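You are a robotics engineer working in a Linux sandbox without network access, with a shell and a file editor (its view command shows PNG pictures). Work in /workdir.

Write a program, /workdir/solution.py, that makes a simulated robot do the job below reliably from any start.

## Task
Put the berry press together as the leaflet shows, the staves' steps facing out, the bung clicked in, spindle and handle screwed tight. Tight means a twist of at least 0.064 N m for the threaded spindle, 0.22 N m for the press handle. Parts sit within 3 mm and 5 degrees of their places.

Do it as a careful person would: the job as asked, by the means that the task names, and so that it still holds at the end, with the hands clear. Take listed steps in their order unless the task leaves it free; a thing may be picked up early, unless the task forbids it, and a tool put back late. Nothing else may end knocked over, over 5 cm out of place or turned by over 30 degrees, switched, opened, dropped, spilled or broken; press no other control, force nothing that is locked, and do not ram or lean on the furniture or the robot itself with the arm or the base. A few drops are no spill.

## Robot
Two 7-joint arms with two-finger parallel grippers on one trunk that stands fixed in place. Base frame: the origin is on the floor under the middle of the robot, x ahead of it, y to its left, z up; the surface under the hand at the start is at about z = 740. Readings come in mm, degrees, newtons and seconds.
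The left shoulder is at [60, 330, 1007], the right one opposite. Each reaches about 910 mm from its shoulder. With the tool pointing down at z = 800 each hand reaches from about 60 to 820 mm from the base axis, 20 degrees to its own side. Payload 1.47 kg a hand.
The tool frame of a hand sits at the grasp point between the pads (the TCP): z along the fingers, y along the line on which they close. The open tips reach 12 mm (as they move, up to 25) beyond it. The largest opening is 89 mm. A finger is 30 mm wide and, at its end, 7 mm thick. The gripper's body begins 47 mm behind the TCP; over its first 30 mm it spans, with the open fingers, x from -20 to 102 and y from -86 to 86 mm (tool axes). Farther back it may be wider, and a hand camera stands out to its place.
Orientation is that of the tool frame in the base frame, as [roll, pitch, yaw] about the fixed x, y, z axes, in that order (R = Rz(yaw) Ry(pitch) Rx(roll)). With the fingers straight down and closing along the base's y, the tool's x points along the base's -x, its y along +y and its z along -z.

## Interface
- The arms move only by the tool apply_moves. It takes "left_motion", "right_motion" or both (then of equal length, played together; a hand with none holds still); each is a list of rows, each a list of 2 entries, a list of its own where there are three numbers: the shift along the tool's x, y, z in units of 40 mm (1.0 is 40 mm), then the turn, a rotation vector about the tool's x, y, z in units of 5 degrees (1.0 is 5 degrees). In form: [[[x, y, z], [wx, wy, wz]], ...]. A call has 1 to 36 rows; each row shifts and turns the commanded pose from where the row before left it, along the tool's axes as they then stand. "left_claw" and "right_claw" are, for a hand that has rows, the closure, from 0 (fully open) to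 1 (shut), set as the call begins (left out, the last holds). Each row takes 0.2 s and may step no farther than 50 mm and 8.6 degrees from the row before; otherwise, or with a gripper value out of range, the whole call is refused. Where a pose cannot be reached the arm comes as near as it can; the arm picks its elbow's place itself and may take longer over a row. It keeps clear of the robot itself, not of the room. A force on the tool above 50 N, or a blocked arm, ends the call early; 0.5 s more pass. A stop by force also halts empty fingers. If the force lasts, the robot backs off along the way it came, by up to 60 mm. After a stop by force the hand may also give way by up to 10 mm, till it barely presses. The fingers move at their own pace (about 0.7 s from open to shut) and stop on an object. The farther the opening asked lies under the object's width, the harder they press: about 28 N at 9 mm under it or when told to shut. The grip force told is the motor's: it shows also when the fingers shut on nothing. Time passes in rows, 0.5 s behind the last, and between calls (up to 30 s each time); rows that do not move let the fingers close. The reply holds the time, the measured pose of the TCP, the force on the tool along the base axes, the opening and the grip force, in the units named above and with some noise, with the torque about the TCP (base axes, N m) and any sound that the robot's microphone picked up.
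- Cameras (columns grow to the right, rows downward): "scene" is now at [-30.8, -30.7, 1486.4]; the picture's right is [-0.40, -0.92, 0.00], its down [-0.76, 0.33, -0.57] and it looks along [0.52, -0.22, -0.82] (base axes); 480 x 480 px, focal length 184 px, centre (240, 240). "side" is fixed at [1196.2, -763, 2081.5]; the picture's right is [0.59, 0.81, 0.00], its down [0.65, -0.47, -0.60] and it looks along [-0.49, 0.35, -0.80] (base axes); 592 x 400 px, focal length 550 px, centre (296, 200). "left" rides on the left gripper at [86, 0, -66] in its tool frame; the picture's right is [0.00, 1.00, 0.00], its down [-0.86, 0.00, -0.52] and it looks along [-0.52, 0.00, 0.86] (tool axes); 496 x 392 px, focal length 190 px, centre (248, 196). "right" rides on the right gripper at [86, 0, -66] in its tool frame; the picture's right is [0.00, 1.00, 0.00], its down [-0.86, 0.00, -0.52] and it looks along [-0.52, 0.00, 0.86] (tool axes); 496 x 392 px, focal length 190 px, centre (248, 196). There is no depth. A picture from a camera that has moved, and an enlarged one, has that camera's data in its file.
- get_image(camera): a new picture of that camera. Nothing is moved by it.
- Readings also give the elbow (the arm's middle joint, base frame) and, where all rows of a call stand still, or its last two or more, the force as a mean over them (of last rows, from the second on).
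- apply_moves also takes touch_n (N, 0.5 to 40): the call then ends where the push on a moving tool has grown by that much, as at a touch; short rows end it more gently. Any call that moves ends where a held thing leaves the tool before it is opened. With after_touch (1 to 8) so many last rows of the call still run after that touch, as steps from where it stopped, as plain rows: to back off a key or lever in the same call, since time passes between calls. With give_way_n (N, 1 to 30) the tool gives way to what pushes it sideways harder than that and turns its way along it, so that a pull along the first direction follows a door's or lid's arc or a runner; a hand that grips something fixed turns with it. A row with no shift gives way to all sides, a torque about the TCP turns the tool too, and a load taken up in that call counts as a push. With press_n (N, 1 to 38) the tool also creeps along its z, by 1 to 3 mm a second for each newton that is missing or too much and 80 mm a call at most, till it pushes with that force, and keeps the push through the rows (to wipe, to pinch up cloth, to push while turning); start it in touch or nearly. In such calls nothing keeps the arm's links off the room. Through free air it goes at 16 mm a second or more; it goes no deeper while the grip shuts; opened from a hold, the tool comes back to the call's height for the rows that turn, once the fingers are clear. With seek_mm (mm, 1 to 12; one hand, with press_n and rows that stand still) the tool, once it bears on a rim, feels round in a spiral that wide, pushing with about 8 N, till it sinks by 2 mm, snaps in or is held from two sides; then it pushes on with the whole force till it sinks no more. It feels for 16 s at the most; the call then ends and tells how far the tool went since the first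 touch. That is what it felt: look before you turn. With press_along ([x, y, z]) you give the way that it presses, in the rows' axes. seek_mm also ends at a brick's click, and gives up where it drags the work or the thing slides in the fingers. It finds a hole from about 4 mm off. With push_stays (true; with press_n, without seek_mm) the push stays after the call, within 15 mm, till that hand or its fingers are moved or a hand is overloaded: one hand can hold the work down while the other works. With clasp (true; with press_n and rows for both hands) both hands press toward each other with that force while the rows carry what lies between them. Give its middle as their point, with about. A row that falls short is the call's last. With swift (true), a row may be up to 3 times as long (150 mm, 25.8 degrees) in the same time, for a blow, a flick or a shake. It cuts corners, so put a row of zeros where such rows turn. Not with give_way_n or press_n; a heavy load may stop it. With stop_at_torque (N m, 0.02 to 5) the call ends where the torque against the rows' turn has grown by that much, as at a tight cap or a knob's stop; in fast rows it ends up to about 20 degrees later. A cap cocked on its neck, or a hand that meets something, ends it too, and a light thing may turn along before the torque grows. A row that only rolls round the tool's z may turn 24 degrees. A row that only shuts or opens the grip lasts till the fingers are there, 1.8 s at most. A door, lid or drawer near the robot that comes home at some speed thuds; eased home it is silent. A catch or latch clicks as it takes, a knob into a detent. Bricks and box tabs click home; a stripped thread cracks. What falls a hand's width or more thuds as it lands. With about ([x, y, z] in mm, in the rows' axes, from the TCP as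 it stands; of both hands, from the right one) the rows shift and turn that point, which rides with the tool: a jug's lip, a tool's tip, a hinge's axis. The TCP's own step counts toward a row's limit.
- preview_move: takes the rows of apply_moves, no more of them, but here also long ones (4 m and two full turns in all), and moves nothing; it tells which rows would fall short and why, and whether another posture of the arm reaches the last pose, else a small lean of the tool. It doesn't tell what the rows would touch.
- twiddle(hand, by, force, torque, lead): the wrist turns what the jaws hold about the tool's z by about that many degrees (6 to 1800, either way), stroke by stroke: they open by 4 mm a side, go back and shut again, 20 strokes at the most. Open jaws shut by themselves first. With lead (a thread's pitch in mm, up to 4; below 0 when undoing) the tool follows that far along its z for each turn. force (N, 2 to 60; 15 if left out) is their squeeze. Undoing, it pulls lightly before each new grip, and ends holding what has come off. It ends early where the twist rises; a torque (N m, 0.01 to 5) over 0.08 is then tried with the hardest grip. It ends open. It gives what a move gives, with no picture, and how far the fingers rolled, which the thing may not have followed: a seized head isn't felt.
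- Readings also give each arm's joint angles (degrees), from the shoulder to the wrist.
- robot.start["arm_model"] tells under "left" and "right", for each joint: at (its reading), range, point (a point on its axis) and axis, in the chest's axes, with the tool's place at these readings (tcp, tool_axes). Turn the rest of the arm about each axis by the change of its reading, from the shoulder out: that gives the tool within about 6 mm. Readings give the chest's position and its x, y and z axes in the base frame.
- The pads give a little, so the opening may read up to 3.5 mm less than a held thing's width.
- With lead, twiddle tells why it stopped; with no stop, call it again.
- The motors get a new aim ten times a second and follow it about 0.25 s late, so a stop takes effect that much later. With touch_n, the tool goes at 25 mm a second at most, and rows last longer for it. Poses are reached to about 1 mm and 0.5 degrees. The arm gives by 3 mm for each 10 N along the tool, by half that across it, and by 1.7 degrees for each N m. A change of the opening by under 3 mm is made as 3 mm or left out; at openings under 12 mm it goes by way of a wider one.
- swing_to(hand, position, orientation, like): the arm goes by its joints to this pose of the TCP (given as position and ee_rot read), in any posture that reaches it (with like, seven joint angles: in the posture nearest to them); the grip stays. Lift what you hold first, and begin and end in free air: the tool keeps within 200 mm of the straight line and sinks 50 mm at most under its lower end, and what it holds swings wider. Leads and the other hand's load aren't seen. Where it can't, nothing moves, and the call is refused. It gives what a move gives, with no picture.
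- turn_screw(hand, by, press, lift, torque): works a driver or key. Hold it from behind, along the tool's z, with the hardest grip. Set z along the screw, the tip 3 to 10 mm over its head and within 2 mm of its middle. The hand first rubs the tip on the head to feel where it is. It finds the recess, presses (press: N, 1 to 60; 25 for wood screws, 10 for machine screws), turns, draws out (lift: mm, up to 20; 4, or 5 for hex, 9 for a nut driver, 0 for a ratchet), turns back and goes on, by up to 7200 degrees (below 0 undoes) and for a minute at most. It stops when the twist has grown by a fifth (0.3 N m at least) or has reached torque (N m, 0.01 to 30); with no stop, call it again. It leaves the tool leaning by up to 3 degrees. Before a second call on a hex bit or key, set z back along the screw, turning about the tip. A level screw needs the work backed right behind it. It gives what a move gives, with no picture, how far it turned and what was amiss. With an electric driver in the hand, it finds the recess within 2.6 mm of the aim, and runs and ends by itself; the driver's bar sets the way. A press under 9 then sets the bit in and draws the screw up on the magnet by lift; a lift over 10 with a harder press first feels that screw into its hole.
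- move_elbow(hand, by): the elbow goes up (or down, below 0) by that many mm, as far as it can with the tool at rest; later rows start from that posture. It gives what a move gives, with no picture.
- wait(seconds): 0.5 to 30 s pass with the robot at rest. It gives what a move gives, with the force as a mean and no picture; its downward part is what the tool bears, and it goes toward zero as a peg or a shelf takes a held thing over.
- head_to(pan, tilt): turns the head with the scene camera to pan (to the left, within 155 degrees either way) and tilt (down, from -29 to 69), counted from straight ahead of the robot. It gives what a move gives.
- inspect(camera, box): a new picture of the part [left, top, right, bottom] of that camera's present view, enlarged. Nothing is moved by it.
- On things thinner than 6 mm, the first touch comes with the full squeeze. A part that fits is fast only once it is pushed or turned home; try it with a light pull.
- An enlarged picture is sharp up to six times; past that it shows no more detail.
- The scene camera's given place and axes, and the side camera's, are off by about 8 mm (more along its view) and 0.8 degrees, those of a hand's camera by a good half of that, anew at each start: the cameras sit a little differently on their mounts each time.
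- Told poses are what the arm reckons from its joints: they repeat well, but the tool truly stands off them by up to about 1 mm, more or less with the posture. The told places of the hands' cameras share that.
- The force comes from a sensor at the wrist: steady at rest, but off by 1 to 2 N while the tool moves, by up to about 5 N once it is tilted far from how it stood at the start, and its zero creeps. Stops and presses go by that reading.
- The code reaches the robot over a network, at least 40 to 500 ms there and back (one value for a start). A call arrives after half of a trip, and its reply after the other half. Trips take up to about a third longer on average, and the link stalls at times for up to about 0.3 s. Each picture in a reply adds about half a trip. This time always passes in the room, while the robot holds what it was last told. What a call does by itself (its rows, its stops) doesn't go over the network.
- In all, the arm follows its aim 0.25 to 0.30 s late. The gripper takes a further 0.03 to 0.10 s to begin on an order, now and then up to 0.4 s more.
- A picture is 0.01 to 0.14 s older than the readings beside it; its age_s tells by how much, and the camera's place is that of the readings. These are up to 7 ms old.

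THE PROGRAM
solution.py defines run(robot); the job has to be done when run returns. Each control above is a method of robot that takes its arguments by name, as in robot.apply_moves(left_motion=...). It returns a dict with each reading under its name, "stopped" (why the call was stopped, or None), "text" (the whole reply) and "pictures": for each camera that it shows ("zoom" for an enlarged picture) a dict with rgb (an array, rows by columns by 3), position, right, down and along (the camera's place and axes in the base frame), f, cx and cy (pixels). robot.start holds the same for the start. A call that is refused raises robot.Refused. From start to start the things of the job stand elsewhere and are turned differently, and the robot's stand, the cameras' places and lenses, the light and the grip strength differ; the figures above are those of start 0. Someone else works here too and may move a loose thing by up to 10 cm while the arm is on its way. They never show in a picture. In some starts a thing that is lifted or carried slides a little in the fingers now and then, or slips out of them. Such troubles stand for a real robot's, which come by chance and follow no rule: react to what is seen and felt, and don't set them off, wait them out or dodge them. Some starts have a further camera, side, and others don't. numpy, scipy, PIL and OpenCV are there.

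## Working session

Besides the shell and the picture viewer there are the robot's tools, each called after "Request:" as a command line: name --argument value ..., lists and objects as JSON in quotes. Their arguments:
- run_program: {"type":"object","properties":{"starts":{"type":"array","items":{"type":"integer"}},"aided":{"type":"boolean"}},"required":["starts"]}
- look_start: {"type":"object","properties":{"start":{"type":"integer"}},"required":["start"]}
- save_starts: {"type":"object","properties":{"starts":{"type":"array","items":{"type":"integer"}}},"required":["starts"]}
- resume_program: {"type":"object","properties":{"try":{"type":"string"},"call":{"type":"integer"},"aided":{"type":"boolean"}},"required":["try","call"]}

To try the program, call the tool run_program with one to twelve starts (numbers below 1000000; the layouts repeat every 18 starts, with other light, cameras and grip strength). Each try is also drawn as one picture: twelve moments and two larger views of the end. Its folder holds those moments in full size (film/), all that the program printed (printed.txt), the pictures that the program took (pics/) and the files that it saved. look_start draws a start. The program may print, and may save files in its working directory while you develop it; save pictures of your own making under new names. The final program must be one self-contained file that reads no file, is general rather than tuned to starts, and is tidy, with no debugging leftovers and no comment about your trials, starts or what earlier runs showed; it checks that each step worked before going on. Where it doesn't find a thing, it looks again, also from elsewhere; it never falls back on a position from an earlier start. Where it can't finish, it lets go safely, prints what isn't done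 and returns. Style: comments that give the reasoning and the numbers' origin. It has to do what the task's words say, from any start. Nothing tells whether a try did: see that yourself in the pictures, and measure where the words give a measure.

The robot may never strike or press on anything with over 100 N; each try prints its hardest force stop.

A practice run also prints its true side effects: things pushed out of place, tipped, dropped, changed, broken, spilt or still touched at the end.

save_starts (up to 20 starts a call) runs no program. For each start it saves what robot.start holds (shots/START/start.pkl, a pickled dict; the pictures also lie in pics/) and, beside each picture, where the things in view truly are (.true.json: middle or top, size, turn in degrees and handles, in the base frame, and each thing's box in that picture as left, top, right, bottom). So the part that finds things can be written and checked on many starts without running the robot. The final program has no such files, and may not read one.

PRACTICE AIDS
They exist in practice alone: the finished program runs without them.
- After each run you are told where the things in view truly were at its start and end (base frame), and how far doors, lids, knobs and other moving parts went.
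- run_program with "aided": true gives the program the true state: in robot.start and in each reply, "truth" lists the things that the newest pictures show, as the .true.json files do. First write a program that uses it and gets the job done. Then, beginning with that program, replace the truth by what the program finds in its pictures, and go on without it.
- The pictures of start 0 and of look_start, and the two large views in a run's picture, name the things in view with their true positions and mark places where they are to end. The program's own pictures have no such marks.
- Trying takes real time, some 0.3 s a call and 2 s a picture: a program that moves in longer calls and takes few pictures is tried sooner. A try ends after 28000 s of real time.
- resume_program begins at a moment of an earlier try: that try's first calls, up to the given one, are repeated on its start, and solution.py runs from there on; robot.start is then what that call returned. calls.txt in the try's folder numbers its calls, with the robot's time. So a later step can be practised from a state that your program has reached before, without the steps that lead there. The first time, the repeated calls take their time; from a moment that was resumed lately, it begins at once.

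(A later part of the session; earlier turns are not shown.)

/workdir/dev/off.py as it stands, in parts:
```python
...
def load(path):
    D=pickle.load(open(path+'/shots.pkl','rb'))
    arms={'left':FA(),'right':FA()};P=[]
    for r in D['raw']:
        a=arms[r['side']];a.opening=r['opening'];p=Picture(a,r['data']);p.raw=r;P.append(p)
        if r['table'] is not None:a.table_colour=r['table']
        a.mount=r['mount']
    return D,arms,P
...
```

```bash
cd /workdir && cat src/d_vision.py
```

```text
# -------------------------------------------------------------------------------- vision

class Picture:
    """A hand camera's picture, with where it was taken from."""

    def __init__(self, arm, data):
        self.arm = arm
        self.told = np.eye(4)
        self.told[:3] = np.c_[data['right'], data['down'], data['along'], data['position']]
        # Arrays count from the first pixel's middle, the camera's data from its corner.
        self.lens = np.array([[data['f'], 0, data['cx'] - 0.5],
                              [0, data['f'], data['cy'] - 0.5], [0, 0, 1]])
        # The root evens out the grain and gives edges in the shade their due.
        self.image = cv2.GaussianBlur(16 * np.sqrt(data['rgb'].astype(np.float32) + 4),
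                                      (0, 0), 0.8)
        self.grain = float(np.median(np.linalg.norm(np.diff(self.image, axis=1), axis=2)))
        self.mask = np.ones(self.image.shape[:2], np.uint8)
        tool = self.told @ inverse(CAMERA)
        self.mask = self.covered(carry(tool, box_corners(low - 1, high + 1) * (1, side, 1))
                                 for low, high in gripper_boxes(arm.opening)[:6]
                                 for side in (1, -1))

    @property
    def camera(self):
        return self.told @ self.arm.mount

    def project(self, points):
        """Pixel coordinates and depths."""
        rays = carry(inverse(self.camera), points) @ self.lens.T
        return rays[:, :2] / np.maximum(rays[:, 2:], 1.0), rays[:, 2]

    def covered(self, bodies):
        """The mask of usable pixels, less those of some convex bodies given by their corners."""
        mask = self.mask.copy()
        for corners in bodies:
            pixels, depths = self.project(corners)
            if depths.min() > 1:
                outline = cv2.convexHull(np.clip(pixels, -3e4, 3e4).astype(np.int32))
                cv2.fillConvexPoly(mask, outline, 0)
        return cv2.erode(mask, np.ones((5, 5), np.uint8), borderValue=0)

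    def without(self, things):
        """The mask of the pixels that show neither the hand nor any of the things."""
        return self.covered(carry(thing.pose, corners) for thing in things
                            for corners, _ in thing.kind.shape.solids)

    def shows(self, points, others=()):
        """For each point, whether it is in the open view and not behind one of `others`."""
        pixels, depths = self.project(points)
        height, width = self.mask.shape
        u, v = np.round(np.clip(pixels, 0, (width - 1, height - 1))).astype(int).T
        seen = (depths > 20) & (self.mask[v, u] > 0)
        eye = self.camera[:3, 3]
        for other in others:
            rays, toward = points - eye, other.middle - eye
            nearest = np.clip(rays @ toward / (rays ** 2).sum(1), 0, 1)[:, None] * rays
            near = seen & (np.linalg.norm(nearest - toward, axis=1) < other.kind.radius)
            if near.any():
                into = inverse(other.pose)
                seen[near] = ~other.kind.shape.hides(carry(into, points[near]), carry(into, eye))
        return seen

    def sample(self, pixels):
        pixels = pixels.astype(np.float32)
        return cv2.remap(self.image, pixels[..., 0], pixels[..., 1], cv2.INTER_CUBIC,
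                         borderMode=cv2.BORDER_REPLICATE)

    def colours(self, points):
        """The logarithms of red, green and blue at these points."""
        return 2 * np.log(self.sample(self.project(points)[0][None])[0].clip(1) / 16)


class Trace:
    """The visible model edges of some things, laid over one picture."""

    def __init__(self, picture, group, others):
        self.picture = picture
        eye = picture.camera[:3, 3]
        points, tangents = [], []
        for thing in group:
            p, t = thing.kind.shape.edges(carry(inverse(thing.pose), eye))
            points.append(carry(thing.pose, p))
            tangents.append(t @ thing.pose[:3, :3].T)
        points, tangents = np.vstack(points), np.vstack(tangents)
        blockers = group + [other for other in others if other not in group]
        seen = picture.shows(points, blockers)
        self.points, self.tangents = points[seen], tangents[seen]

    def profiles(self, motion, reach):
        """With the things moved by `motion`, the contrast across each edge point for offsets
        of up to `reach` pixels, in half pixels; also the points, and the pixels by which each
        moves across its edge per mm along x, y and z."""
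        points = carry(motion, self.points)
        pixels, _ = self.picture.project(points)
        along = self.picture.project(points + 0.1 * self.tangents @ motion[:3, :3].T)[0] - pixels
        along /= np.linalg.norm(along, axis=1, keepdims=True).clip(1e-9)
        across = along[:, ::-1] * (1, -1)
        rates = np.stack([((self.picture.project(points + 0.1 * axis)[0] - pixels)
                           * across).sum(1) / 0.1 for axis in np.eye(3)], 1)
        offsets = np.arange(-2 * reach - 1, 2 * reach + 2) / 2
        line = pixels[:, None] + offsets[:, None] * across[:, None]
        values = sum(self.picture.sample(line + k * along[:, None]) for k in (-2, 0, 2)) / 3
        contrast = np.linalg.norm(values[:, 2:] - values[:, :-2], axis=2)
        return contrast, points, rates

    def clarity(self, contrast):
        """Contrast on a scale from 0 (grain) to 1 (a sure edge)."""
        return contrast ** 2 / (contrast ** 2 + (1.5 + 1.5 * self.picture.grain) ** 2)


def twist_rates(points, rates, frame):
    """Pixels per mm and per degree, for shifts along and turns about the axes of `frame`."""
    torque = np.cross(points - frame[:3, 3], rates) * np.pi / 180
    return np.hstack([rates @ frame[:3, :3], torque @ frame[:3, :3]])


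def twisted(frame, twist):
    """The motion that shifts and turns along the axes of `frame`."""
    return frame @ shift(*twist[:3]) @ turn(*twist[3:]) @ inverse(frame)


def vote(traces, frame, spread):
    """Of some thousand motions within +-`spread`, the one that lays most edges on contrast.
    Also returns the spread that is left, or None once that is down to a few pixels."""
    twists = np.random.default_rng(0).uniform(-1, 1, (4000, 6)) * spread
    twists[0] = 0
    grid = 2 / len(twists) ** (1 / np.count_nonzero(spread))    # their spacing, in spreads
    score, all_rates = 0, []
    for trace in traces:
        _, points, rates = trace.profiles(STILL, 1)
        rates = twist_rates(points, rates, frame)
        all_rates.append(rates)
        extent = np.median(np.linalg.norm(rates * spread, axis=1))
        reach = int(min(2 * extent + 4, 120))
        clarity = trace.clarity(trace.profiles(STILL, reach)[0]).astype(np.float32)
        # Peaks count, not busy areas; they are widened so that the samples cannot miss them.
        width = max(2.0, grid * extent)
        clarity = (cv2.GaussianBlur(clarity, (0, 1), width)
                   - 0.7 * cv2.GaussianBlur(clarity, (0, 1), 3 * width))
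        some = np.arange(0, len(points), len(points) // 400 + 1)
        columns = np.round(2 * (twists @ rates[some].T + reach)).clip(0, 4 * reach).astype(int)
        score = score + clarity[some, columns].mean(1) * len(points)
    # A freedom that moves the edges little, such as depth, is narrowed down less.
    leverage = np.sqrt((np.vstack(all_rates) ** 2).mean(0)) + 1e-9
    pixels = 0.35 * (leverage * spread).max()
    left = np.minimum(spread, pixels / leverage) if pixels > 2 else None
    return twisted(frame, twists[np.argmax(score)]), left


def matches(trace, motion, reach):
    """For each edge point the offset to the picture's edge nearest to it, and its weight."""
    contrast, points, rates = trace.profiles(motion, reach)
    offsets = np.arange(-2 * reach + 1, 2 * reach) / 2
    before, middle, after = contrast[:, :-2], contrast[:, 1:-1], contrast[:, 2:]
    peaks = middle * (middle >= before) * (middle > after)
    best = (np.arange(len(points)), (peaks * np.exp(-1.4 * (offsets / reach) ** 2)).argmax(1))
    bend = np.minimum(before[best] - 2 * middle[best] + after[best], -1e-6)
    found = offsets[best[1]] + np.clip((before[best] - after[best]) / bend / 4, -0.25, 0.25)
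    return found, trace.clarity(peaks[best]), points, rates


def fit(group, pictures, others, spread, frame=None, mount_spread=None, search=True):
    """Move the things of `group` together so that their edges fit the pictures.

    `spread` is how far off they may be along and about the axes of `frame` (by default the
    room's axes, at the first thing). With `mount_spread` the camera's mount is fitted too.
    Returns the share of the edges that the pictures bear out."""
    if frame is None:
        frame = shift(*group[0].middle)
    spread = np.array(spread, float)

    def traces():
        return [t for t in (Trace(p, group, others) for p in pictures) if len(t.points) > 8]

    def apply(motion):
        for thing, pose in [(thing, motion @ thing.pose) for thing in group]:
            thing.pose = pose

    found, left = traces(), spread if search else None
    while found and left is not None:
        motion, left = vote(found, frame, left)
        apply(motion)
        found = traces()
    motion = STILL
    if not found:
        return 0.0
    spreads = np.r_[spread, np.zeros(6) if mount_spread is None else mount_spread]
    so_far = np.zeros(12)
    for reach in (5, 4, 3, 2, 2):
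        offsets, weights, rates = [], [], []
        for trace in found:
            offset, weight, points, rate = matches(trace, motion, reach)
            offsets.append(offset)
            weights.append(weight)
            rates.append(np.hstack([twist_rates(points, rate, frame),
                                    -twist_rates(points, rate, trace.picture.camera)]))
        offsets, weights = np.concatenate(offsets), np.concatenate(weights)
        rates, step = np.vstack(rates) * spreads, np.zeros(12)
        for _ in range(4):          # least squares, with stray matches weighted down
            trust = weights / (1 + ((offsets - rates @ step) / (reach / 3)) ** 2)
            stiffness = 4.0         # how hard each freedom is drawn to where it began
            step = np.linalg.solve(rates.T * trust @ rates + stiffness * np.eye(12),
                                   rates.T * trust @ offsets - stiffness * so_far)
        so_far += step
        step = step * spreads
        motion = twisted(frame, step[:6]) @ motion
        if mount_spread is not None:
            arm = pictures[0].arm
            arm.mount = arm.mount @ shift(*step[6:9]) @ turn(*step[9:])
    apply(motion)
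    return support(group, pictures, others)


def support(group, pictures, others):
    """The share of the visible model edges that lie on an edge of the pictures."""
    votes = [np.zeros(10)]          # so that a few chance matches do not make a high share
    for picture in pictures:
        trace = Trace(picture, group, others)
        if len(trace.points):
            offset, weight, _, rates = matches(trace, STILL, 4)
            allowed = 0.8 + 0.3 * np.linalg.norm(rates, axis=1)     # a pixel, and 0.3 mm
            votes.append(weight * np.exp(-0.5 * (offset / allowed) ** 2))
    return float(np.concatenate(votes).mean())


def median_colour(points, pictures, blockers):
    """The colour at the points that are in view, over the table's, as logarithms."""
    colours = []
    for picture in pictures:
        seen = picture.shows(points, blockers)
        if seen.any():
            colours.append(picture.colours(points[seen]) - picture.arm.table_colour)
    return np.median(np.vstack(colours), 0) if colours else np.zeros(3)


def colour_doubt(thing, pictures, others):
    """What to take off the support if the thing's colour, against that of the table 15 mm
    around it, is not its kind's. Glare changes colours a lot, so the bounds are wide."""
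    skin = thing.skin()
    outline = skin[ConvexHull(skin[:, :2]).vertices]
    around = np.vstack([outline + s * (np.roll(outline, 1, 0) - outline) for s in (0, 0.3, 0.6)])
    outward = around[:, :2] - thing.middle[:2]
    around[:, :2] += 15 * outward / np.linalg.norm(outward, axis=1, keepdims=True)
    around[:, 2] = TABLE
    blockers = [thing] + thing.riders + list(others)
    colour = (median_colour(skin[::len(skin) // 600 + 1], pictures, blockers)
              - median_colour(around, pictures, blockers))
    expected = thing.kind.colour
    misfit = ((colour.mean(), colour[2] - colour[0]) - expected) / (0.1 + 0.35 * abs(expected))
    return min(0.04 * misfit @ misfit, 0.3)


class TopView:
    """Pictures laid flat on planes over a part of the table, to search them for a shape."""
    CELL = 2.0

    def __init__(self, pictures, low, high, known=()):
        self.pictures, self.low = pictures, np.array(low, float)
        self.size = tuple(((high - self.low) / self.CELL).astype(int) + 1)
        self.masks = [picture.without(known) for picture in pictures]
        self.images = []
        for picture in pictures:    # smoothed down to the cells' size
            per_cell = picture.lens[0, 0] * self.CELL / (picture.camera[2, 3] - TABLE)
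            self.images.append(cv2.GaussianBlur(picture.image, (0, 0), max(0.3 * per_cell, 0.1)))
        self.layers = {}

    def place(self, row, column, yaw):
        return shift(*self.low + self.CELL * np.array([column, row]), TABLE) @ turn(z=yaw)

    def flattened(self, height):
        """Each picture as it falls on the plane at that height, and where it does."""
        plane = np.array([[self.CELL, 0, self.low[0]], [0, self.CELL, self.low[1]],
                          [0, 0, TABLE + height], [0, 0, 1]])
        flags = cv2.WARP_INVERSE_MAP | cv2.INTER_LINEAR
        for picture, image, mask in zip(self.pictures, self.images, self.masks):
            warp = picture.lens @ (inverse(picture.camera) @ plane)[:3]
            valid = cv2.warpPerspective(mask, warp, self.size, flags=flags)
            yield (cv2.warpPerspective(image, warp, self.size, flags=flags),
                   cv2.erode(valid, np.ones((3, 3), np.uint8)).astype(np.float32))

    def colours(self):
        """The table's plane, as logarithms over the table's colour; 0 where it is unseen."""
        total, count = 0, 1e-3
        for picture, (flat, valid) in zip(self.pictures, self.flattened(0)):
            colours = 2 * np.log(flat.clip(1) / 16) - picture.arm.table_colour
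            total, count = total + colours * valid[..., None], count + valid[..., None]
        return total / count

    def layer(self, height):
        """Edge directions in the plane at that height, as (cos, sin) of twice their angle."""
        if height not in self.layers:
            total, count = 0, 0.3
            for flat, valid in self.flattened(height):
                dx, dy = (cv2.Sobel(flat, -1, k, 1 - k, scale=1 / 8) for k in (1, 0))
                xx, yy, xy = (np.einsum('ijk,ijk->ij', a, b)
                              for a, b in ((dx, dx), (dy, dy), (dx, dy)))
                total = total + np.stack([xx - yy, 2 * xy]) * (valid / (xx + yy + 25))
                count = count + valid
            self.layers[height] = [cv2.GaussianBlur(f, (0, 0), 0.8) for f in total / count]
        return self.layers[height]

    def table_edges(self, inside):
        """The table's corners: around the point `inside`, the nearest lines along which it
        gets darker by a sixth. The robot stands square to the table."""
        brightness, corners = self.colours().mean(2), []
        for profiles, low, start in zip((brightness, brightness.T), self.low, inside):
            rise = np.median(profiles[:, 6:] - profiles[:, :-6], axis=0)
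            places = low + self.CELL * (np.arange(len(rise)) + 3)
            corners.append((max(places[(rise > 0.17) & (places < start)], default=places[0]),
                            min(places[(rise < -0.17) & (places > start)], default=places[-1])))
        return np.transpose(corners)

    def leaflet(self):
        """The pose of the leaflet's lower edge, and how well it shows, up to 1.

        Its print would mislead the edge search, but its paper is plain to see: the ratio of
        blue to red is some 40 % above the wood's."""
        colours = self.colours()
        paper = np.clip((colours[..., 2] - colours[..., 0] - 0.1) / 0.2, 0, 1).astype(np.float32)
        cells = self.CELL * np.mgrid[-130:131, -130:131]
        best = (0, None)
        for yaw in np.arange(-60, 61, 1.5):
            back, along = np.tensordot(turn(z=-yaw)[:2, :2], cells[::-1], 1)
            behind = (abs(back - 12) < 12) & (abs(along) < 212)
            around = (abs(back) < 24) & (abs(along) < 250) & ~behind
            kernel = ((1.0 * behind - around) / behind.sum()).astype(np.float32)
            score = cv2.filter2D(paper, -1, kernel, borderType=cv2.BORDER_CONSTANT)
            if score.max() > best[0]:
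                best = score.max(), self.place(*np.unravel_index(score.argmax(), score.shape), yaw)
        return best

    def candidates(self, shapes, yaws, number):
        """The best places for the level edges of `shapes`, a list of (shape, pose on the
        table at the origin). Returns poses to multiply those by, best first."""
        eye = np.array([0, 0, 3000.0])
        points, tangents = [], []
        for shape, pose in shapes:
            p, t = shape.edges(carry(inverse(pose), eye))
            seen = ~shape.hides(p, carry(inverse(pose), eye))
            points.append(carry(pose, p[seen]))
            tangents.append(t[seen] @ pose[:3, :3].T)
        points, tangents = np.vstack(points), np.vstack(tangents)
        level = (abs(tangents[:, 2]) < 0.3) & (points[:, 2] > 0.5)
        points, tangents = points[level], tangents[level]
        heights = np.round(points[:, 2] / 4) * 4
        half = int(np.linalg.norm(points[:, :2], axis=1).max() / self.CELL) + 2
        scores = []
        for yaw in yaws:
            cells = np.round(carry(turn(z=yaw), points) / self.CELL).astype(int) + half
            angle = 2 * (np.arctan2(tangents[:, 1], tangents[:, 0]) + np.radians(yaw + 90))
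            score = 0
            for height in np.unique(heights):
                here = heights == height
                for field, wave in zip(self.layer(height), (np.cos, np.sin)):
                    kernel = np.zeros((2 * half + 1,) * 2, np.float32)
                    np.add.at(kernel, (cells[here, 1], cells[here, 0]), wave(angle[here]))
                    score = score + cv2.filter2D(field, -1, kernel,
                                                 borderType=cv2.BORDER_CONSTANT)
            scores.append(score)
        best, which = np.max(scores, 0), np.argmax(scores, 0)
        poses = []
        for _ in range(number):
            row, column = np.unravel_index(best.argmax(), best.shape)
            poses.append(self.place(row, column, yaws[which[row, column]]))
            cv2.circle(best, (int(column), int(row)), 7, -np.inf, -1)
        return poses


def on_table(xy, degrees):
    """How far off a thing that rests on the table may be: it can only slide and spin."""
    return xy, xy, 0, 0, 0, degrees


def sharpest(pictures, points, number):
    """The pictures that show most of the points, and largest."""
    points = points[::len(points) // 200 + 1]
    scores = [(picture.shows(points) * picture.lens[0, 0]
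               / picture.project(points)[1].clip(20)).sum() for picture in pictures]
    return [pictures[k] for k in np.argsort(scores)[::-1][:number] if scores[k] > 0]


def choose_lookalike(thing, pictures, others, slack=3):
    """Try the turns after which the thing looks nearly the same, and keep the best."""
    start, results = thing.pose, []
    # The base turns about its axis: the spout puts its middle off that.
    pivot = start if thing.kind is BASE else shift(*thing.middle)
    for angle in (0, *thing.kind.lookalikes):
        thing.pose = pivot @ turn(z=angle) @ inverse(pivot) @ start
        score = fit([thing] + thing.riders, pictures, others, on_table(slack, 3), search=slack > 1)
        results.append((score - 0.03 * bool(angle), thing.pose))    # a tie changes nothing
    trace('lookalike', thing.kind.name, [float(round(r[0], 2)) for r in results])  # DEV
    score, thing.pose = max(results, key=lambda result: result[0])
    return score


def search(thing, view, known, height_slack=0):
    """Move the thing, with what stands in it, to its likeliest place on the table in a
    TopView. Returns how well the pictures bear that out."""
    kind, group, results = thing.kind, [thing] + thing.riders, []
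    large = kind.radius > 100
    step = int(np.clip(200 / kind.radius, 2, 12))           # 3.5 mm at its far end
    for rest in kind.rests:
        span = 36 if kind is BASE else 360 // kind.fold if rest is STILL else 360
        yaws = [0] if kind.fold == ROUND and rest is STILL else np.arange(0, span, step)
        shapes = [(kind.shape, rest)] + [(rider.kind.shape, rider.local) for rider in thing.riders]
        for pose in view.candidates(shapes, yaws, (3 if large else 5) + len(thing.decoys)):
            thing.pose = pose @ rest
            if any(np.linalg.norm(thing.middle - decoy) < 8 for decoy in thing.decoys):
                continue
            pictures = sharpest(view.pictures, thing.skin(), 6 if large else 4)
            score = fit(group, pictures, known, (4, 4, height_slack, 0, 0, step))
            results.append((score - colour_doubt(thing, pictures, known), thing.pose))
    score, thing.pose = max(results, key=lambda result: result[0])
    if thing.kind.fold == 1 or thing.pose[2, 2] < 0.5:
        choose_lookalike(thing, sharpest(view.pictures, thing.skin(), 4), known)
    return score


def refit(group, pictures, others, near, far, frame=None):
    """Fit within the spread `near`. If that is not convincing search within `far`, and take
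    the result only if it is clearly better, as a wide search can lock on to the background."""
    score = fit(group, pictures, others, near, frame)
    if score < 0.7:
        first = [thing.pose for thing in group]
        wide = fit(group, pictures, others, far, frame)
        if wide > score + 0.08:
            return wide
        for thing, pose in zip(group, first):
            thing.pose = pose
    return score


def correct_depth(thing, picture, point, axis, error):
    """One camera tells directions ten times better than distances. So where the thing is known
    to lie `error` mm less far along `axis` than it was fitted, move it along the line of sight
    through `point`, which leaves that point where the picture shows it."""
    ray = point - picture.camera[:3, 3]
    thing.pose = shift(*-error * ray / (ray @ axis)) @ thing.pose
```

```bash
cd /workdir && cat dev/mock.py dev/lg.sh dev/rec.py dev/main_dev.py dev/ed.py build.sh; ls runs | tail -15; ls runs/023_start113
```

```text
"""kinematic smoke test of the job flow (no vision, no physics)"""
from off import *
import os
class Refused(Exception): pass
class Pic:
    def __init__(s,arm): s.arm=arm;s.camera=arm.camera()
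class Robot:
    Refused=Refused
    def __init__(s,n):
        s.start=pickle.load(open('/workdir/shots/%d/start.pkl'%n,'rb'));s.st={k:v for k,v in s.start.items() if k!='pictures'};s.calls=0;s.t=0;s.pull=0
    def apply_moves(s,**o):
        s.calls+=1;s.st['stopped']=None;s.st['text']=''
        for side in('left','right'):
            rows=o.get(side+'_motion')
            if not rows: continue
            assert len(rows)<=36
            arm=getattr(s.job,side);T=arm.tool
            for a,b in rows:
                assert np.linalg.norm(a)*40<=50 and np.linalg.norm(b)*5<=8.6,(a,b)
                T=T@shift(*np.array(a)*40)@turn(*np.array(b)*5)
                if arm.strain(T)==np.inf and np.linalg.norm(arm.wrist(T))>648: print('   UNREACH',side,T[:3,3],arm.split(T))
                sp=s.job.planner(arm.load or s.job.part).spare(arm,T,arm.opening) if os.environ.get('C') else 0
                if sp<-1: print('   COLL',side,T[:3,3],sp)
            s.t+=0.5+0.2*len(rows)
            if o.get('touch_n') in (1.5,2.0,2.5): T=raised(T,{1.5:4,2.0:5,2.5:2}[o['touch_n']])
            s.st[side+'_position']=T[:3,3].tolist();s.st[side+'_ee_rot']=Rotation.from_matrix(T[:3,:3]).as_euler('xyz',degrees=True).tolist()
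            j=list(s.st[side+'_joint angles']);j[6]=(arm.split(T)[1]-180)*arm.sign;s.st[side+'_joint angles']=j;s.st[side+'_elbow']=[0,0,2000]
            s.st[side+'_force']=[0,0,-5 if s.pull==1 else 0];s.pull-=1
            if 'stop_at_torque' in o: s.pull=1
            elif 'press_n' in o and o['press_n']>20: s.st['text']='heard: snap'
            c=o.get(side+'_claw')
            if c is not None:
                f=sys._getframe();g=None
                while f:
                    if f.f_code.co_name=='pick': g=f.f_locals['grip']
                    f=f.f_back
                s.st[side+'_gripper_width']=g.width if c==1 and g else 88.8*(1-c)
        s.st['time']=s.t
        return dict(s.st)
    def twiddle(s,**o): s.st['text']='stopped: the twist at the wrist rose to the torque asked for';return dict(s.st)
core.fit=lambda *a,**k:0.8
core.Arm.picture=lambda s,box=None:Pic(s)
core.Job.calibrate=lambda s,a:None
core.choose_lookalike=lambda *a:0.8
def bearings(job):
    K={k.name:k for k in (BASE,RACK,LEAFLET,HOLDER,STAND,BUNG,PLATE,SPINDLE,STAVE,HOOP,BLOCK,WASHER,HANDLE)}
    job.robot.job=job
    for arm in job.left,job.right: arm.move(raised(arm.tool, HIGH - arm.tool[2, 3]))
    job.things=[Thing(K[name],pose) for name,pose in pickle.load(open('/workdir/dev/det%d.pkl'%n,'rb'))[1]]
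    job.base=job.things[0];b=job.base.pose[:2,3];job.area=(b+(-249,-643),(915,b[1]+643));job.base.pose[2,3]=740
    return True
core.Job.get_bearings=bearings
if not os.environ.get('V'): core.trace=lambda *a:None
for n in map(int,sys.argv[1:]):
    r=Robot(n);t0=time.time();core.run(r);print('start',n,'calls',r.calls,'time',round(r.t),'cpu',round(time.time()-t0))
#!/bin/bash
# lg.sh run from-pattern nlines
grep -v '^\(right\|left\)[_ ]\|^chest\|^head pan' /workdir/runs/$1/log.txt | sed 's/^    //; s/  */ /g' | awk -v p="$2" '$0~p{f=1} f' | cut -c1-${W:-170} | head -${3:-60}

# ---- dev only: record what was believed at each picture
import pickle
RAW=[];JOB=[]
_init=Picture.__init__
def _rec(self,arm,data):
    _init(self,arm,data);self.index=len(RAW);j=JOB[0]
    RAW.append(dict(data={k:v for k,v in data.items() if k!='rgb'},side=arm.side,opening=arm.opening,tool=arm.tool,mount=arm.mount,table=arm.table_colour,truth=arm.reply.get('truth'),time=arm.reply['time'],
        things=[(t.kind.name,t.pose,'hand' if isinstance(t.host,Arm) else t.host.kind.name if t.host else None) for t in j.things]))
    if len(RAW)%10==0: dump()
Picture.__init__=_rec
_jinit=Job.__init__
def _j(self,robot): _jinit(self,robot);JOB.append(self)
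Job.__init__=_j
_trace=trace
def trace(*a): _trace('[%d]'%(len(RAW)-1),*a)
def dump(**kw): pickle.dump(dict(raw=RAW,**kw),open('shots.pkl','wb'))
import sys
class _Log:
    def __init__(s): s.f=open('log.txt','w')
    def write(s,t): s.f.write(t)
    def flush(s): s.f.flush()

_run=run
def run(robot):
    import traceback,time
    out=sys.stdout;sys.stdout=_Log()
    try: _run(robot)
    except Exception: traceback.print_exc(file=sys.stdout)
    finally:
        dump();print('cpu',time.process_time());sys.stdout.flush();sys.stdout=out
        print(''.join(l[:150] for l in open('log.txt') if not l.startswith('    [') )[-700:])
A='/workdir/src/a_geometry.py';B='/workdir/src/b_parts.py';C='/workdir/src/c_arm.py';D='/workdir/src/d_vision.py';E='/workdir/src/e_plan.py';F='/workdir/src/f_job.py'
def sub(f,a,b,n=1):
    s=open(f).read(); assert a in s,(f,a); open(f,'w').write(s.replace(a,b) if n==0 else s.replace(a,b,n))
def cut(f,a,b,new):
    s=open(f).read(); i=s.index(a); j=s.index(b,i) if b else len(s); open(f,'w').write(s[:i]+new+s[j:])
#!/bin/bash
cd /workdir; cat src/*.py > core.py; cat core.py "$@" > solution.py; python3 -c "import ast;ast.parse(open('solution.py').read())"
021_start8
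021_start9
022_start0
023_start109
023_start110
023_start111
023_start112
023_start113
023_start114
023_start115
023_start118
023_start119
023_start120
023_start121
023_start122
calls.txt
film
film.png
log.txt
pics
printed.txt
shots.pkl
solution.py
```

```bash
cd /workdir && python3 -c "
import pickle,numpy as np
s=pickle.load(open('shots/0/start.pkl','rb'))
m=s['arm_model']
for k,v in m.items():
    print(k)
    if isinstance(v,dict):
        for kk,vv in v.items():
            if isinstance(vv,list) and isinstance(vv[0],dict):
                for j in vv: print('  ',j)
            else: print('  ',kk,vv)
    else: print(v)
print(s.keys())
for n in range(18):
    s=pickle.load(open('shots/%d/start.pkl'%n,'rb'));print(n,s['chest position'],s['left_joint angles'],s['right_joint angles'])
"; head -c 900 runs/023_start113/calls.txt; cat dev/off.py
```

```text
left
   at [35.37, -8.98, 4.92, 112.7, 0.84, 76.13, -139.99]
   range [[-175.0, 175.0], [-116.0, 118.0], [-175.0, 175.0], [-3.0, 181.0], [-175.0, 175.0], [-95.0, 178.0], [-175.0, 175.0]]
   point [[60.0, 330.0, 0.0], [60.0, 330.0, 0.0], [22.7, 356.5, 289.4], [62.2, 322.9, 297.6], [330.3, 96.2, 291.4], [330.3, 96.2, 291.4], [388.6, 47.1, 194.6]]
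   axis [[0.0, 0.0, -1.0], [0.5789, 0.8154, 0.0], [0.1273, -0.0904, -0.9877], [0.6459, 0.7633, 0.0134], [-0.7436, 0.625, 0.2377], [0.6433, 0.7656, -0.0008], [-0.0011, 0.002, 1.0]]
   slides [False, False, False, False, False, False, False]
   tcp [388.8, 46.8, 44.8]
   tool_axes [[-1.0, 0.0005, -0.0011], [0.0005, 1.0, -0.002], [0.0011, -0.002, -1.0]]
right
   at [-60.89, -22.74, 47.41, 114.41, 16.73, 81.82, 161.74]
   range [[-175.0, 175.0], [-116.0, 118.0], [-175.0, 175.0], [-3.0, 181.0], [-175.0, 175.0], [-95.0, 178.0], [-175.0, 175.0]]
   point [[60.0, -330.0, 0.0], [60.0, -330.0, 0.0], [4.9, -231.1, 270.2], [54.6, -240.9, 284.0], [393.6, -329.2, 308.5], [393.6, -329.2, 308.5], [465.7, -352.9, 211.4]]
   axis [[0.0, 0.0, 1.0], [0.8737, 0.4865, 0.0], [-0.188, 0.3377, 0.9223], [0.2609, 0.9225, -0.2846], [0.94, -0.3099, -0.1429], [0.3132, 0.9497, 0.0004], [-0.0004, 0.0005, -1.0]]
   slides [False, False, False, False, False, False, False]
   tcp [465.7, -352.9, 61.6]
   tool_axes [[-1.0, -0.0001, 0.0004], [-0.0001, 1.0, 0.0005], [-0.0004, 0.0005, -1.0]]
dict_keys(['stopped', 'text', 'time', 'left_position', 'left_ee_rot', 'left_force', 'left_torque', 'left_gripper_width', 'left_gripper_force', 'left_joint angles', 'left_elbow', 'right_position', 'right_ee_rot', 'right_force', 'right_torque', 'right_gripper_width', 'right_gripper_force', 'right_joint angles', 'right_elbow', 'chest position', 'chest axes', 'head pan, tilt', 'pictures', 'arm_model'])
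0 [0.0, 0.1, 1007.0] [35.4, -9.0, 4.9, 112.7, 0.8, 76.1, -140.0] [-60.9, -22.7, 47.4, 114.4, 16.7, 81.8, 161.7]
1 [-0.2, 0.1, 1007.1] [40.0, -10.4, -13.2, 124.4, -2.7, 65.7, -152.1] [84.1, -38.3, -58.7, 126.4, -32.7, 78.1, -140.6]
2 [0.1, -0.1, 1006.9] [57.3, -11.0, -27.3, 111.6, -5.1, 78.3, -148.6] [77.9, -35.9, -47.2, 127.8, -26.0, 79.4, -138.1]
3 [-0.1, 0.1, 1007.1] [39.9, -14.0, -13.9, 118.7, -3.4, 74.8, -152.8] [78.1, -35.8, -43.3, 117.7, -23.7, 90.0, -139.3]
4 [0.1, -0.1, 1007.1] [107.1, -47.3, -81.4, 102.5, -46.7, 87.7, -147.8] [83.3, -18.7, -49.7, 115.1, -14.4, 77.6, -141.6]
5 [0.1, -0.3, 1007.0] [44.1, -17.7, -7.4, 117.5, -2.3, 80.1, -142.6] [71.7, -47.8, -39.3, 125.6, -28.1, 94.3, -139.4]
6 [0.1, -0.0, 1007.0] [53.1, -24.7, -27.2, 117.0, -11.0, 85.4, -151.1] [83.4, -18.0, -49.2, 112.7, -13.7, 79.5, -141.9]
7 [-0.0, -0.1, 1007.1] [74.2, -30.0, -53.3, 123.2, -24.3, 77.1, -149.3] [83.4, -17.2, -49.6, 114.2, -13.4, 77.5, -142.1]
8 [-0.1, -0.1, 1006.9] [39.2, -15.3, -14.4, 123.4, -4.0, 71.5, -153.4] [83.4, -19.4, -52.2, 123.8, -16.3, 69.1, -141.2]
9 [0.1, 0.0, 1007.1] [67.4, -19.1, -42.8, 114.9, -13.1, 79.7, -151.3] [59.8, -24.4, -21.6, 119.3, -8.8, 83.6, -139.0]
10 [-0.0, 0.2, 1006.9] [36.3, -10.1, 3.4, 112.1, 0.7, 77.9, -140.6] [74.0, -44.3, -40.0, 121.7, -26.7, 94.3, -139.1]
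11 [0.1, 0.2, 1006.9] [31.9, -6.9, -2.7, 110.8, -0.2, 75.9, -150.6] [82.5, -24.3, -50.1, 121.7, -19.0, 75.2, -139.9]
12 [0.0, -0.1, 1006.9] [-52.1, -15.2, 8.3, 112.9, 2.2, 82.1, 135.7] [61.6, -23.0, -22.8, 120.2, -8.8, 81.3, -138.1]
13 [-0.1, 0.0, 1006.9] [42.8, -16.1, -5.6, 113.1, -1.6, 83.0, -142.5] [90.2, -45.0, -55.9, 121.7, -35.8, 88.0, -134.6]
14 [-0.0, 0.0, 1007.0] [38.3, -18.4, -15.5, 127.9, -5.1, 69.9, -154.7] [83.3, -18.5, -51.3, 120.8, -15.2, 71.6, -141.6]
15 [-0.1, -0.1, 1007.2] [-84.6, 28.2, 102.3, 116.4, -29.0, 72.4, -151.2] [8.8, 4.8, 22.3, 102.8, -1.9, 72.8, -148.5]
16 [-0.1, 0.0, 1007.0] [40.1, -12.6, -13.5, 117.6, -3.0, 74.6, -152.2] [82.7, -22.9, -49.9, 120.1, -17.9, 75.9, -140.3]
17 [-0.1, -0.0, 1007.0] [75.8, -29.3, -55.4, 123.6, -24.6, 75.5, -149.3] [82.6, -23.7, -51.6, 125.1, -19.5, 71.2, -139.9]
1 0.8 s apply_moves
2 1.8 s apply_moves
3 6.2 s apply_moves
4 9.1 s apply_moves
5 10.0 s move_elbow
6 17.1 s apply_moves
7 17.1 s get_image
8 21.0 s move_elbow
9 23.8 s apply_moves
10 23.9 s inspect
11 25.4 s move_elbow
12 29.1 s apply_moves
13 29.2 s inspect
14 33.0 s apply_moves
15 33.1 s inspect
16 36.0 s apply_moves
17 36.1 s inspect
18 39.7 s apply_moves
19 39.7 s inspect
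20 45.8 s apply_moves
21 45.8 s inspect
22 45.9 s inspect
23 46.0 s inspect
24 46.2 s inspect
25 48.8 s apply_moves
26 48.9 s inspect
27 49.0 s inspect
28 49.1 s inspect
29 49.2 s inspect
30 51.7 s apply_moves
31 51.8 s inspect
32 51.9 s inspect
33 52.0 s inspect
34 52.1 s inspect
35 86.1 s apply_moves
36 91.4 s apply_moves
37 91.5 s inspect
38 96.1 s apply_moves
39 96.2 s inspect
40 98.0 s move_elbow
41 100.7 s apply_moves
42 100.8 s inspect
43 104.4 s apply_moves
44 104.5 s inspect
45 110.7 s apply_moves
46 110.8import sys,pickle,glob,json,time
sys.path.insert(0,'/workdir')
from core import *
import core
np.set_printoptions(suppress=True,linewidth=200,precision=2)
class FA:
    def __init__(s): s.mount=STILL; s.opening=88.8; s.table_colour=None; s.side='right'
class Lazy:
    """pictures of a run, loaded on demand (run dirs from 023 on)"""
        s.raw=pickle.load(open(path+'/shots.pkl','rb'))['raw'];s.cache={};s.arms={'left':FA(),'right':FA()}
        s.files=sorted((f for f in glob.glob(path+'/pics/*.png') if '/000_' not in f),key=lambda f:int(f.split('/')[-1].split('_')[0]))
    def __len__(s): return len(s.raw)
    def __getitem__(s,i):
        r=s.raw[i];a=s.arms[r['side']];a.opening=r['opening'];a.mount=r['mount'];a.side=r['side']
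        if r['table'] is not None:a.table_colour=r['table']
        if i not in s.cache:
            r['data']['rgb']=cv2.imread(s.files[i])[...,::-1].copy();p=Picture(a,r['data']);p.raw=r;s.cache[i]=p
        return s.cache[i]
    def things(s,i):
        return [Thing(KINDS[n],p) for n,p,h in s.raw[i]['things']]
KINDS={k.name:k for k in (BASE,RACK,LEAFLET,HOLDER,STAND,BUNG,PLATE,SPINDLE,STAVE,HOOP,BLOCK,WASHER,HANDLE)}
def load(path):
    D=pickle.load(open(path+'/shots.pkl','rb'))
    arms={'left':FA(),'right':FA()};P=[]
    for r in D['raw']:
        a=arms[r['side']];a.opening=r['opening'];p=Picture(a,r['data']);p.raw=r;P.append(p)
        if r['table'] is not None:a.table_colour=r['table']
        a.mount=r['mount']
    return D,arms,P
def truth(n):
    T={}
    for f in glob.glob('/workdir/shots/%d/pics/*.true.json'%(n%18)):
        for t in json.load(open(f))['things']: T[(t['name'],tuple(t['centre']))]=t
    return list(T.values())
def overlay(p,things,others=(),scale=1):
    im=np.ascontiguousarray(p.raw['data']['rgb']).copy()
    if scale!=1: im=cv2.resize(im,None,fx=scale,fy=scale,interpolation=cv2.INTER_CUBIC)
    for t in things:
        tr=Trace(p,[t],list(others) or list(things))
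        if len(tr.points):
            for u,v in p.project(tr.points)[0]:
                u,v=int(round((u+.5)*scale-.5)),int(round((v+.5)*scale-.5))
                if 0<=v<im.shape[0] and 0<=u<im.shape[1]: im[v,u]=(0,255,0)
    return im
RUNS=sorted(glob.glob('/workdir/runs/021_*'),key=lambda s:int(s.split('start')[-1]))
def num(r): return int(r.split('start')[-1])
```

```bash
cd /workdir && for r in 109 110 111 112 113 114 115 118 119 120 121 122; do echo "== $r"; grep -h "^Setback\|^Giving\|^The \|Traceback\|Error" runs/023_start$r/log.txt | cut -c1-110 | uniq -c | head -30; done
```

```text
== 109
      1 Setback in fitting the handle: the handle would not enter its seat.
      5 Setback in fitting the handle: the handle has slipped out of the fingers.
      1 Setback in fitting the handle: the handle lies otherwise than it seemed.
      1 Setback in fitting the handle: the handle has slipped out of the fingers.
      1 Giving up: fitting the handle did not succeed. Not done: the handle.
== 110
      1 Setback in fitting the spindle: the spindle would not enter its seat.
      2 Setback in fitting the spindle: the spindle has slipped out of the fingers.
      4 Setback in fitting the spindle: the spindle would not enter its seat.
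      1 Giving up: fitting the spindle did not succeed. Not done: the spindle, stave 1, stave 2, stave 3, stave 4, sta
== 111
      1 Setback in fitting the bung: the bung has slipped out of the fingers.
      1 Setback in fitting the bung: the bung lies otherwise than it seemed.
      1 Setback in fitting the bung: the bung is not where it was.
      1 Setback in fitting the spindle: the spindle would not enter its seat.
      5 Setback in fitting the spindle: the spindle has slipped out of the fingers.
      1 Setback in fitting the spindle: the spindle lies otherwise than it seemed.
      1 Setback in fitting the spindle: the spindle has slipped out of the fingers.
      1 Giving up: fitting the spindle did not succeed. Not done: the spindle, stave 1, stave 2, stave 3, stave 4, sta
== 112
      1 Setback in fitting the handle: the handle would not enter its seat.
      6 Setback in fitting the handle: the handle has slipped out of the fingers.
      1 Giving up: fitting the handle did not succeed. Not done: the handle.
== 113
      3 Setback in fitting the bung: the left arm fell short of its aim.
      2 Setback in fitting stave 7: stave 7 would not enter its seat.
      3 Setback in fitting stave 7: the right hand met something on its way down.
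      4 Setback in fitting stave 10: the left arm fell short of its aim.
      2 Setback in fitting the hoop: the hoop has slipped out of the fingers.
      1 Setback in fitting the upper block: the left arm fell short of its aim.
      1 The press is together.
== 114
      1 Setback in fitting the plate: the plate has slipped out of the fingers.
      1 Setback in fitting the spindle: the spindle would not enter its seat.
      6 Setback in fitting the spindle: the spindle has slipped out of the fingers.
      1 Giving up: fitting the spindle did not succeed. Not done: the spindle, stave 1, stave 2, stave 3, stave 4, sta
== 115
      1 Setback in fitting stave 6: the fingers did not get the stave.
      1 Setback in fitting stave 7: the fingers did not get the stave.
      1 Setback in fitting the handle: the handle would not enter its seat.
      2 Setback in fitting the handle: the handle has slipped out of the fingers.
      1 Setback in fitting the handle: the handle lies otherwise than it seemed.
      3 Setback in fitting the handle: the handle has slipped out of the fingers.
      1 Setback in fitting the handle: the handle lies otherwise than it seemed.
      1 Setback in fitting the handle: the handle has slipped out of the fingers.
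      1 Giving up: fitting the handle did not succeed. Not done: the handle.
== 118
      1 Setback in fitting the bung: the right arm fell short of its aim.
      1 Giving up: the handle does not get tight. Not done: the handle.
== 119
      1 Setback in fitting the bung: the bung has slipped out of the fingers.
      1 Setback in fitting the bung: the bung lies otherwise than it seemed.
      1 Setback in fitting stave 4: stave 4 would not enter its seat.
      1 Setback in fitting the handle: the fingers did not get the handle.
      1 Giving up: the handle does not get tight. Not done: the handle.
== 120
      1 Setback in fitting the bung: the right arm fell short of its aim.
      1 Setback in fitting the plate: the fingers did not get the plate.
      1 Setback in fitting the spindle: the spindle would not enter its seat.
      6 Setback in fitting the spindle: the spindle has slipped out of the fingers.
      1 Giving up: fitting the spindle did not succeed. Not done: the spindle, stave 1, stave 2, stave 3, stave 4, sta
== 121
      1 Setback in fitting the bung: the bung has slipped out of the fingers.
      1 Setback in fitting the bung: the bung is not where it was.
      1 Setback in fitting the bung: no loose bung is in sight.
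      1 Setback in fitting the bung: there is no way to get the bung to its seat.
      1 Setback in fitting the bung: the bung lies otherwise than it seemed.
      1 Setback in fitting the bung: the bung has shifted in the fingers.
      7 Setback in fitting the bung: the left arm fell short of its aim.
      3 Setback in fitting the bung: the bung did not click in.
      1 Giving up: fitting the bung did not succeed. Not done: the bung, the plate, the spindle, stave 1, stave 2, sta
== 122
      1 Setback in fitting the bung: the fingers did not get the bung.
      1 Setback in fitting the plate: the plate would not enter its seat.
      1 Setback in fitting the plate: the plate has slipped out of the fingers.
      1 Setback in fitting stave 1: the stave has slipped out of the fingers.
      6 Setback in fitting stave 1: the right hand met something on its way down.
      1 Giving up: fitting stave 1 did not succeed. Not done: stave 1, stave 2, stave 3, stave 4, stave 5, stave 6, st
```

```bash
cd /workdir && dev/lg.sh 023_start113 "===== stave 7" 110 | grep -v "find \|lookalike"
```

```text
[68] ===== stave 7 715.0
[68] pick stave [591.94 10.64 798.3 ] right grip 0 cost 0.28 1.76 direct yaw [-0. 0. 0.] 236.06
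[69] sight 0.8 [0.28 0.06 0. ] 0.44
[69] gripped 9.2 [0.1 0. 0.2] [0.95 0.41]
[69] deliver seat 1.76 [0. 0. 0.] 135.55
[70] held 0.75 [0.24 0.21 1.52] [-0.25 1.25 -0.44]
[71] press 0.81 [ 505.44 -300.71 740. ] 0.02
[72] press 0.85 [ 505.32 -300.88 740. ] -0.07
[72] insert [0. 0.] 23.78 [ 1.1 -0.7 0.1] [-0.18 0.31]
[72] insert [1.4 0. ] 14.38 [-1.2 0.8 0.5] [ 1.82 -0.09]
[72] pushed 5.78 [0. 0.1 0.3]
[72] insert [0.7 1.2] 13.98 [ 0.6 -0.5 0.2] [0.42 1.61]
[72] pushed 5.78 [ 1. -0.2 1.1]
[72] insert [-0.7 1.2] 5.88 [ 0.5 -0.2 0.7] [-0.58 0.91]
[72] pushed 5.78 [0.3 0.2 0.5]
[72] insert [-1.4 0. ] 5.48 [0.6 0.1 0. ] [-1.28 0.01]
[72] pushed 5.38 [ 0.3 -0.1 0.5]
[72] insert [-0.7 -1.2] 7.98 [0.1 0.5 0.4] [-1.08 -1.09]
[72] pushed 5.78 [-0.2 1.1 0.6]
[72] insert [ 0.7 -1.2] 5.98 [-0.4 0.6 0.4] [ 1.42 -1.49]
[72] pushed 6.08 [-0.1 -0.1 0.6]
[72] insert [2.8 0. ] 6.28 [ 1.2 -0.7 -0.5] [3.42 0.61]
[72] pushed 6.18 [ 0.7 -0.3 0.1]
[72] insert [2.3 1.6] 18.48 [ 0.9 -1.4 0.5] [2.42 2.11]
[72] insert [0.9 2.7] 13.68 [ 1. -1.9 -0.3] [0.62 3.11]
[72] pushed 5.98 [ 1.1 -1.1 0.7]
[72] insert [-0.9 2.7] 6.18 [ 0.4 -0.5 0.7] [-0.68 2.71]
[72] pushed 6.18 [ 0.3 -0.2 0.3]
[72] insert [-2.3 1.6] 10.48 [ 0.6 -0.2 0.1] [-2.58 1.81]
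[72] pushed 6.08 [ 0.5 -0.1 0.9]
[72] insert [-2.8 0. ] 6.08 [0.7 0.4 0.6] [-2.78 0.31]
[72] pushed 6.08 [0.7 0.2 0.2]
[72] insert [-2.3 -1.6] 8.98 [ 0.8 1. -1.5] [-1.88 -2.79]
[72] pushed 5.88 [0.4 0.8 0.3]
[72] insert [-0.9 -2.7] 5.88 [0.2 0. 0.5] [-0.38 -2.39]
[72] pushed 5.88 [ 0.4 -0.1 0.3]
[72] insert [ 0.9 -2.7] 23.18 [-0.6 0.8 -0.6] [ 0.82 -2.49]
[72] insert [ 2.3 -1.6] 17.18 [-1.1 0.9 -0.4] [ 2.82 -1.29]
[72] pushed 17.08 [ 0.4 0.3 -0.2]
Setback in fitting stave 7: stave 7 would not enter its seat.
[84] deliver seat 1.54 [0.94 0.86 0. ] 135.01
[85] held 0.77 [-0.43 0.39 0.2 ] [-0.61 -1.08 0.03]
[86] press 0.82 [ 505.45 -300.82 740. ] 0.08
[87] press 0.86 [ 505.16 -300.93 740. ] -0.03
[87] insert [0. 0.] 11.38 [ 2.2 -1.4 -0.7] [-0.32 0.68]
[87] pushed 5.58 [ 1.2 -0.6 0.6]
[87] insert [1.4 0. ] 17.88 [-0.9 0.4 -0.4] [ 1.58 -0.52]
[87] insert [0.7 1.2] 17.88 [ 1.2 -1.4 0.1] [-0.02 1.08]
[87] insert [-0.7 1.2] 5.88 [ 0.3 -0.2 0.3] [-0.92 0.78]
[87] pushed 5.88 [ 0.2 -0.1 0.8]
[87] insert [-1.4 0. ] 5.78 [0.5 0. 0.5] [-1.22 -0.32]
[87] pushed 5.78 [0.3 0. 0.5]
[87] insert [-0.7 -1.2] 18.88 [-0.6 0.6 0.1] [-0.32 -1.12]
[87] insert [ 0.7 -1.2] 17.98 [0. 0.2 0.1] [ 1.28 -1.72]
[87] insert [2.8 0. ] 17.18 [-0.1 -0.4 0. ] [3.28 0.58]
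[87] pushed 17.08 [ 0.2 -0.4 0.3]
[87] insert [2.3 1.6] 11.48 [ 0.9 -1.4 -0.3] [1.68 1.98]
[87] pushed 6.68 [ 0.9 -1. -1.1]
[87] insert [0.9 2.7] 7.48 [ 0.2 -0.6 0.2] [0.58 2.48]
[87] pushed 6.08 [-0.1 -0.8 0.4]
[87] insert [-0.9 2.7] 17.98 [ 1.5 -0.9 -0.3] [-1.02 2.48]
[87] insert [-2.3 1.6] 9.88 [ 0.9 -0.5 -0.2] [-2.82 1.68]
[87] pushed 6.18 [ 0.2 -0.1 0.9]
[87] insert [-2.8 0. ] 6.18 [0.5 0.5 0.4] [-3.12 -0.22]
[87] pushed 5.98 [0.8 0.4 0.3]
[87] insert [-2.3 -1.6] 5.98 [0.6 0.6 0.7] [-1.92 -1.62]
[87] pushed 5.98 [0.5 1.3 0. ]
[87] insert [-0.9 -2.7] 17.38 [-0.1 0.3 0.1] [-0.92 -2.62]
[87] insert [ 0.9 -2.7] 16.88 [-0.6 1.3 1. ] [ 1.38 -3.42]
[87] pushed 16.48 [-1. 1.7 1.8]
[87] insert [ 2.3 -1.6] 16.98 [ 0.7 -0.2 0.8] [ 2.48 -1.12]
[87] pushed 17.08 [ 0.6 -0.5 0.8]
Setback in fitting stave 7: stave 7 would not enter its seat.
[99] deliver seat 1.75 [ 0.79 -0.37 0. ] 135.07
[100] held 0.75 [-1.19 -0.06 -1.76] [-0.18 -0.7 -0.62]
[101] press 0.81 [ 505.28 -300.79 740. ] 0.04
[102] press 0.85 [ 504.83 -300.8 740. ] 0.05
[102] touch [-0.73 -0.51 3.16] [0.9 0. 0.6]
[102] touch [-0.13 -0.31 2.96] [0.6 0. 0.4]
Setback in fitting stave 7: the right hand met something on its way down.
[114] deliver seat 2.26 [ 0.52 -1.03 0. ] 134.66
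[115] held 0.73 [ 1.88 -0.24 2.15] [-0.11 -2.08 0.76]
[116] press 0.83 [ 505.5 -300.73 740. ] 0.03
[117] press 0.86 [ 505.03 -300.94 740. ] -0.13
[117] touch [ 0.04 -0.14 3.51] [ 0.5 -0.1 0.3]
[117] touch [ 0.34 -0.04 3.51] [0.6 0.1 0.3]
Setback in fitting stave 7: the right hand met something on its way down.
[129] deliver seat 1.69 [-0.64 -2.76 -0. ] 134.98
[130] held 0.73 [-1.44 0.08 1.56] [-0.3 0.26 0.68]
[131] press 0.82 [ 505.68 -300.75 740. ] -0.01
[132] press 0.86 [ 504.97 -300.83 740. ] -0.05
[132] touch [ 0.34 -0.13 3.58] [0.2 0. 0. ]
[132] touch [-0.36 0.67 3.58] [0.4 0.1 0.5]
Setback in fitting stave 7: the right hand met something on its way down.
[144] deliver seat 1.81 [-0.25 -2.73 -0. ] 135.79
[145] held 0.81 [-0.76 0.13 9.68] [-0.86 -8.66 -0.65]
[146] press 0.82 [ 505.23 -300.53 740. ] 0.1
[147] press 0.86 [ 504.87 -300.59 740. ] 0.13
[147] insert [0. 0.] 1.65 [ 1. -0.2 0.8] [-0.56 -0.2 ]
[147] pushed 1.75 [ 0.4 -0.5 3.8]
[148] seated stave 0.75 1.13 0.61 [ 0.5 -0.53 -1.17]
[148] ===== stave 8 1128.8
[148] pick stave [544.54 120.09 798.3 ] right grip 0 cost 2.25 1.59 direct yaw [-0. 0. 0.] 225.94
[149] sight 0.81 [ 0.15 -0.23 0. ] 0.44
[149] gripped 9.2 [ 0.8 -0.1 0.4] [0.61 0.32]
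[149] deliver seat 1.59 [0. 0. 0.] 169.88
[150] held 0.8 [0.79 0.79 1.41] [-0.12 -0.28 -0.19]
[151] press 0.85 [ 505.53 -300.44 740. ] 0.05
```

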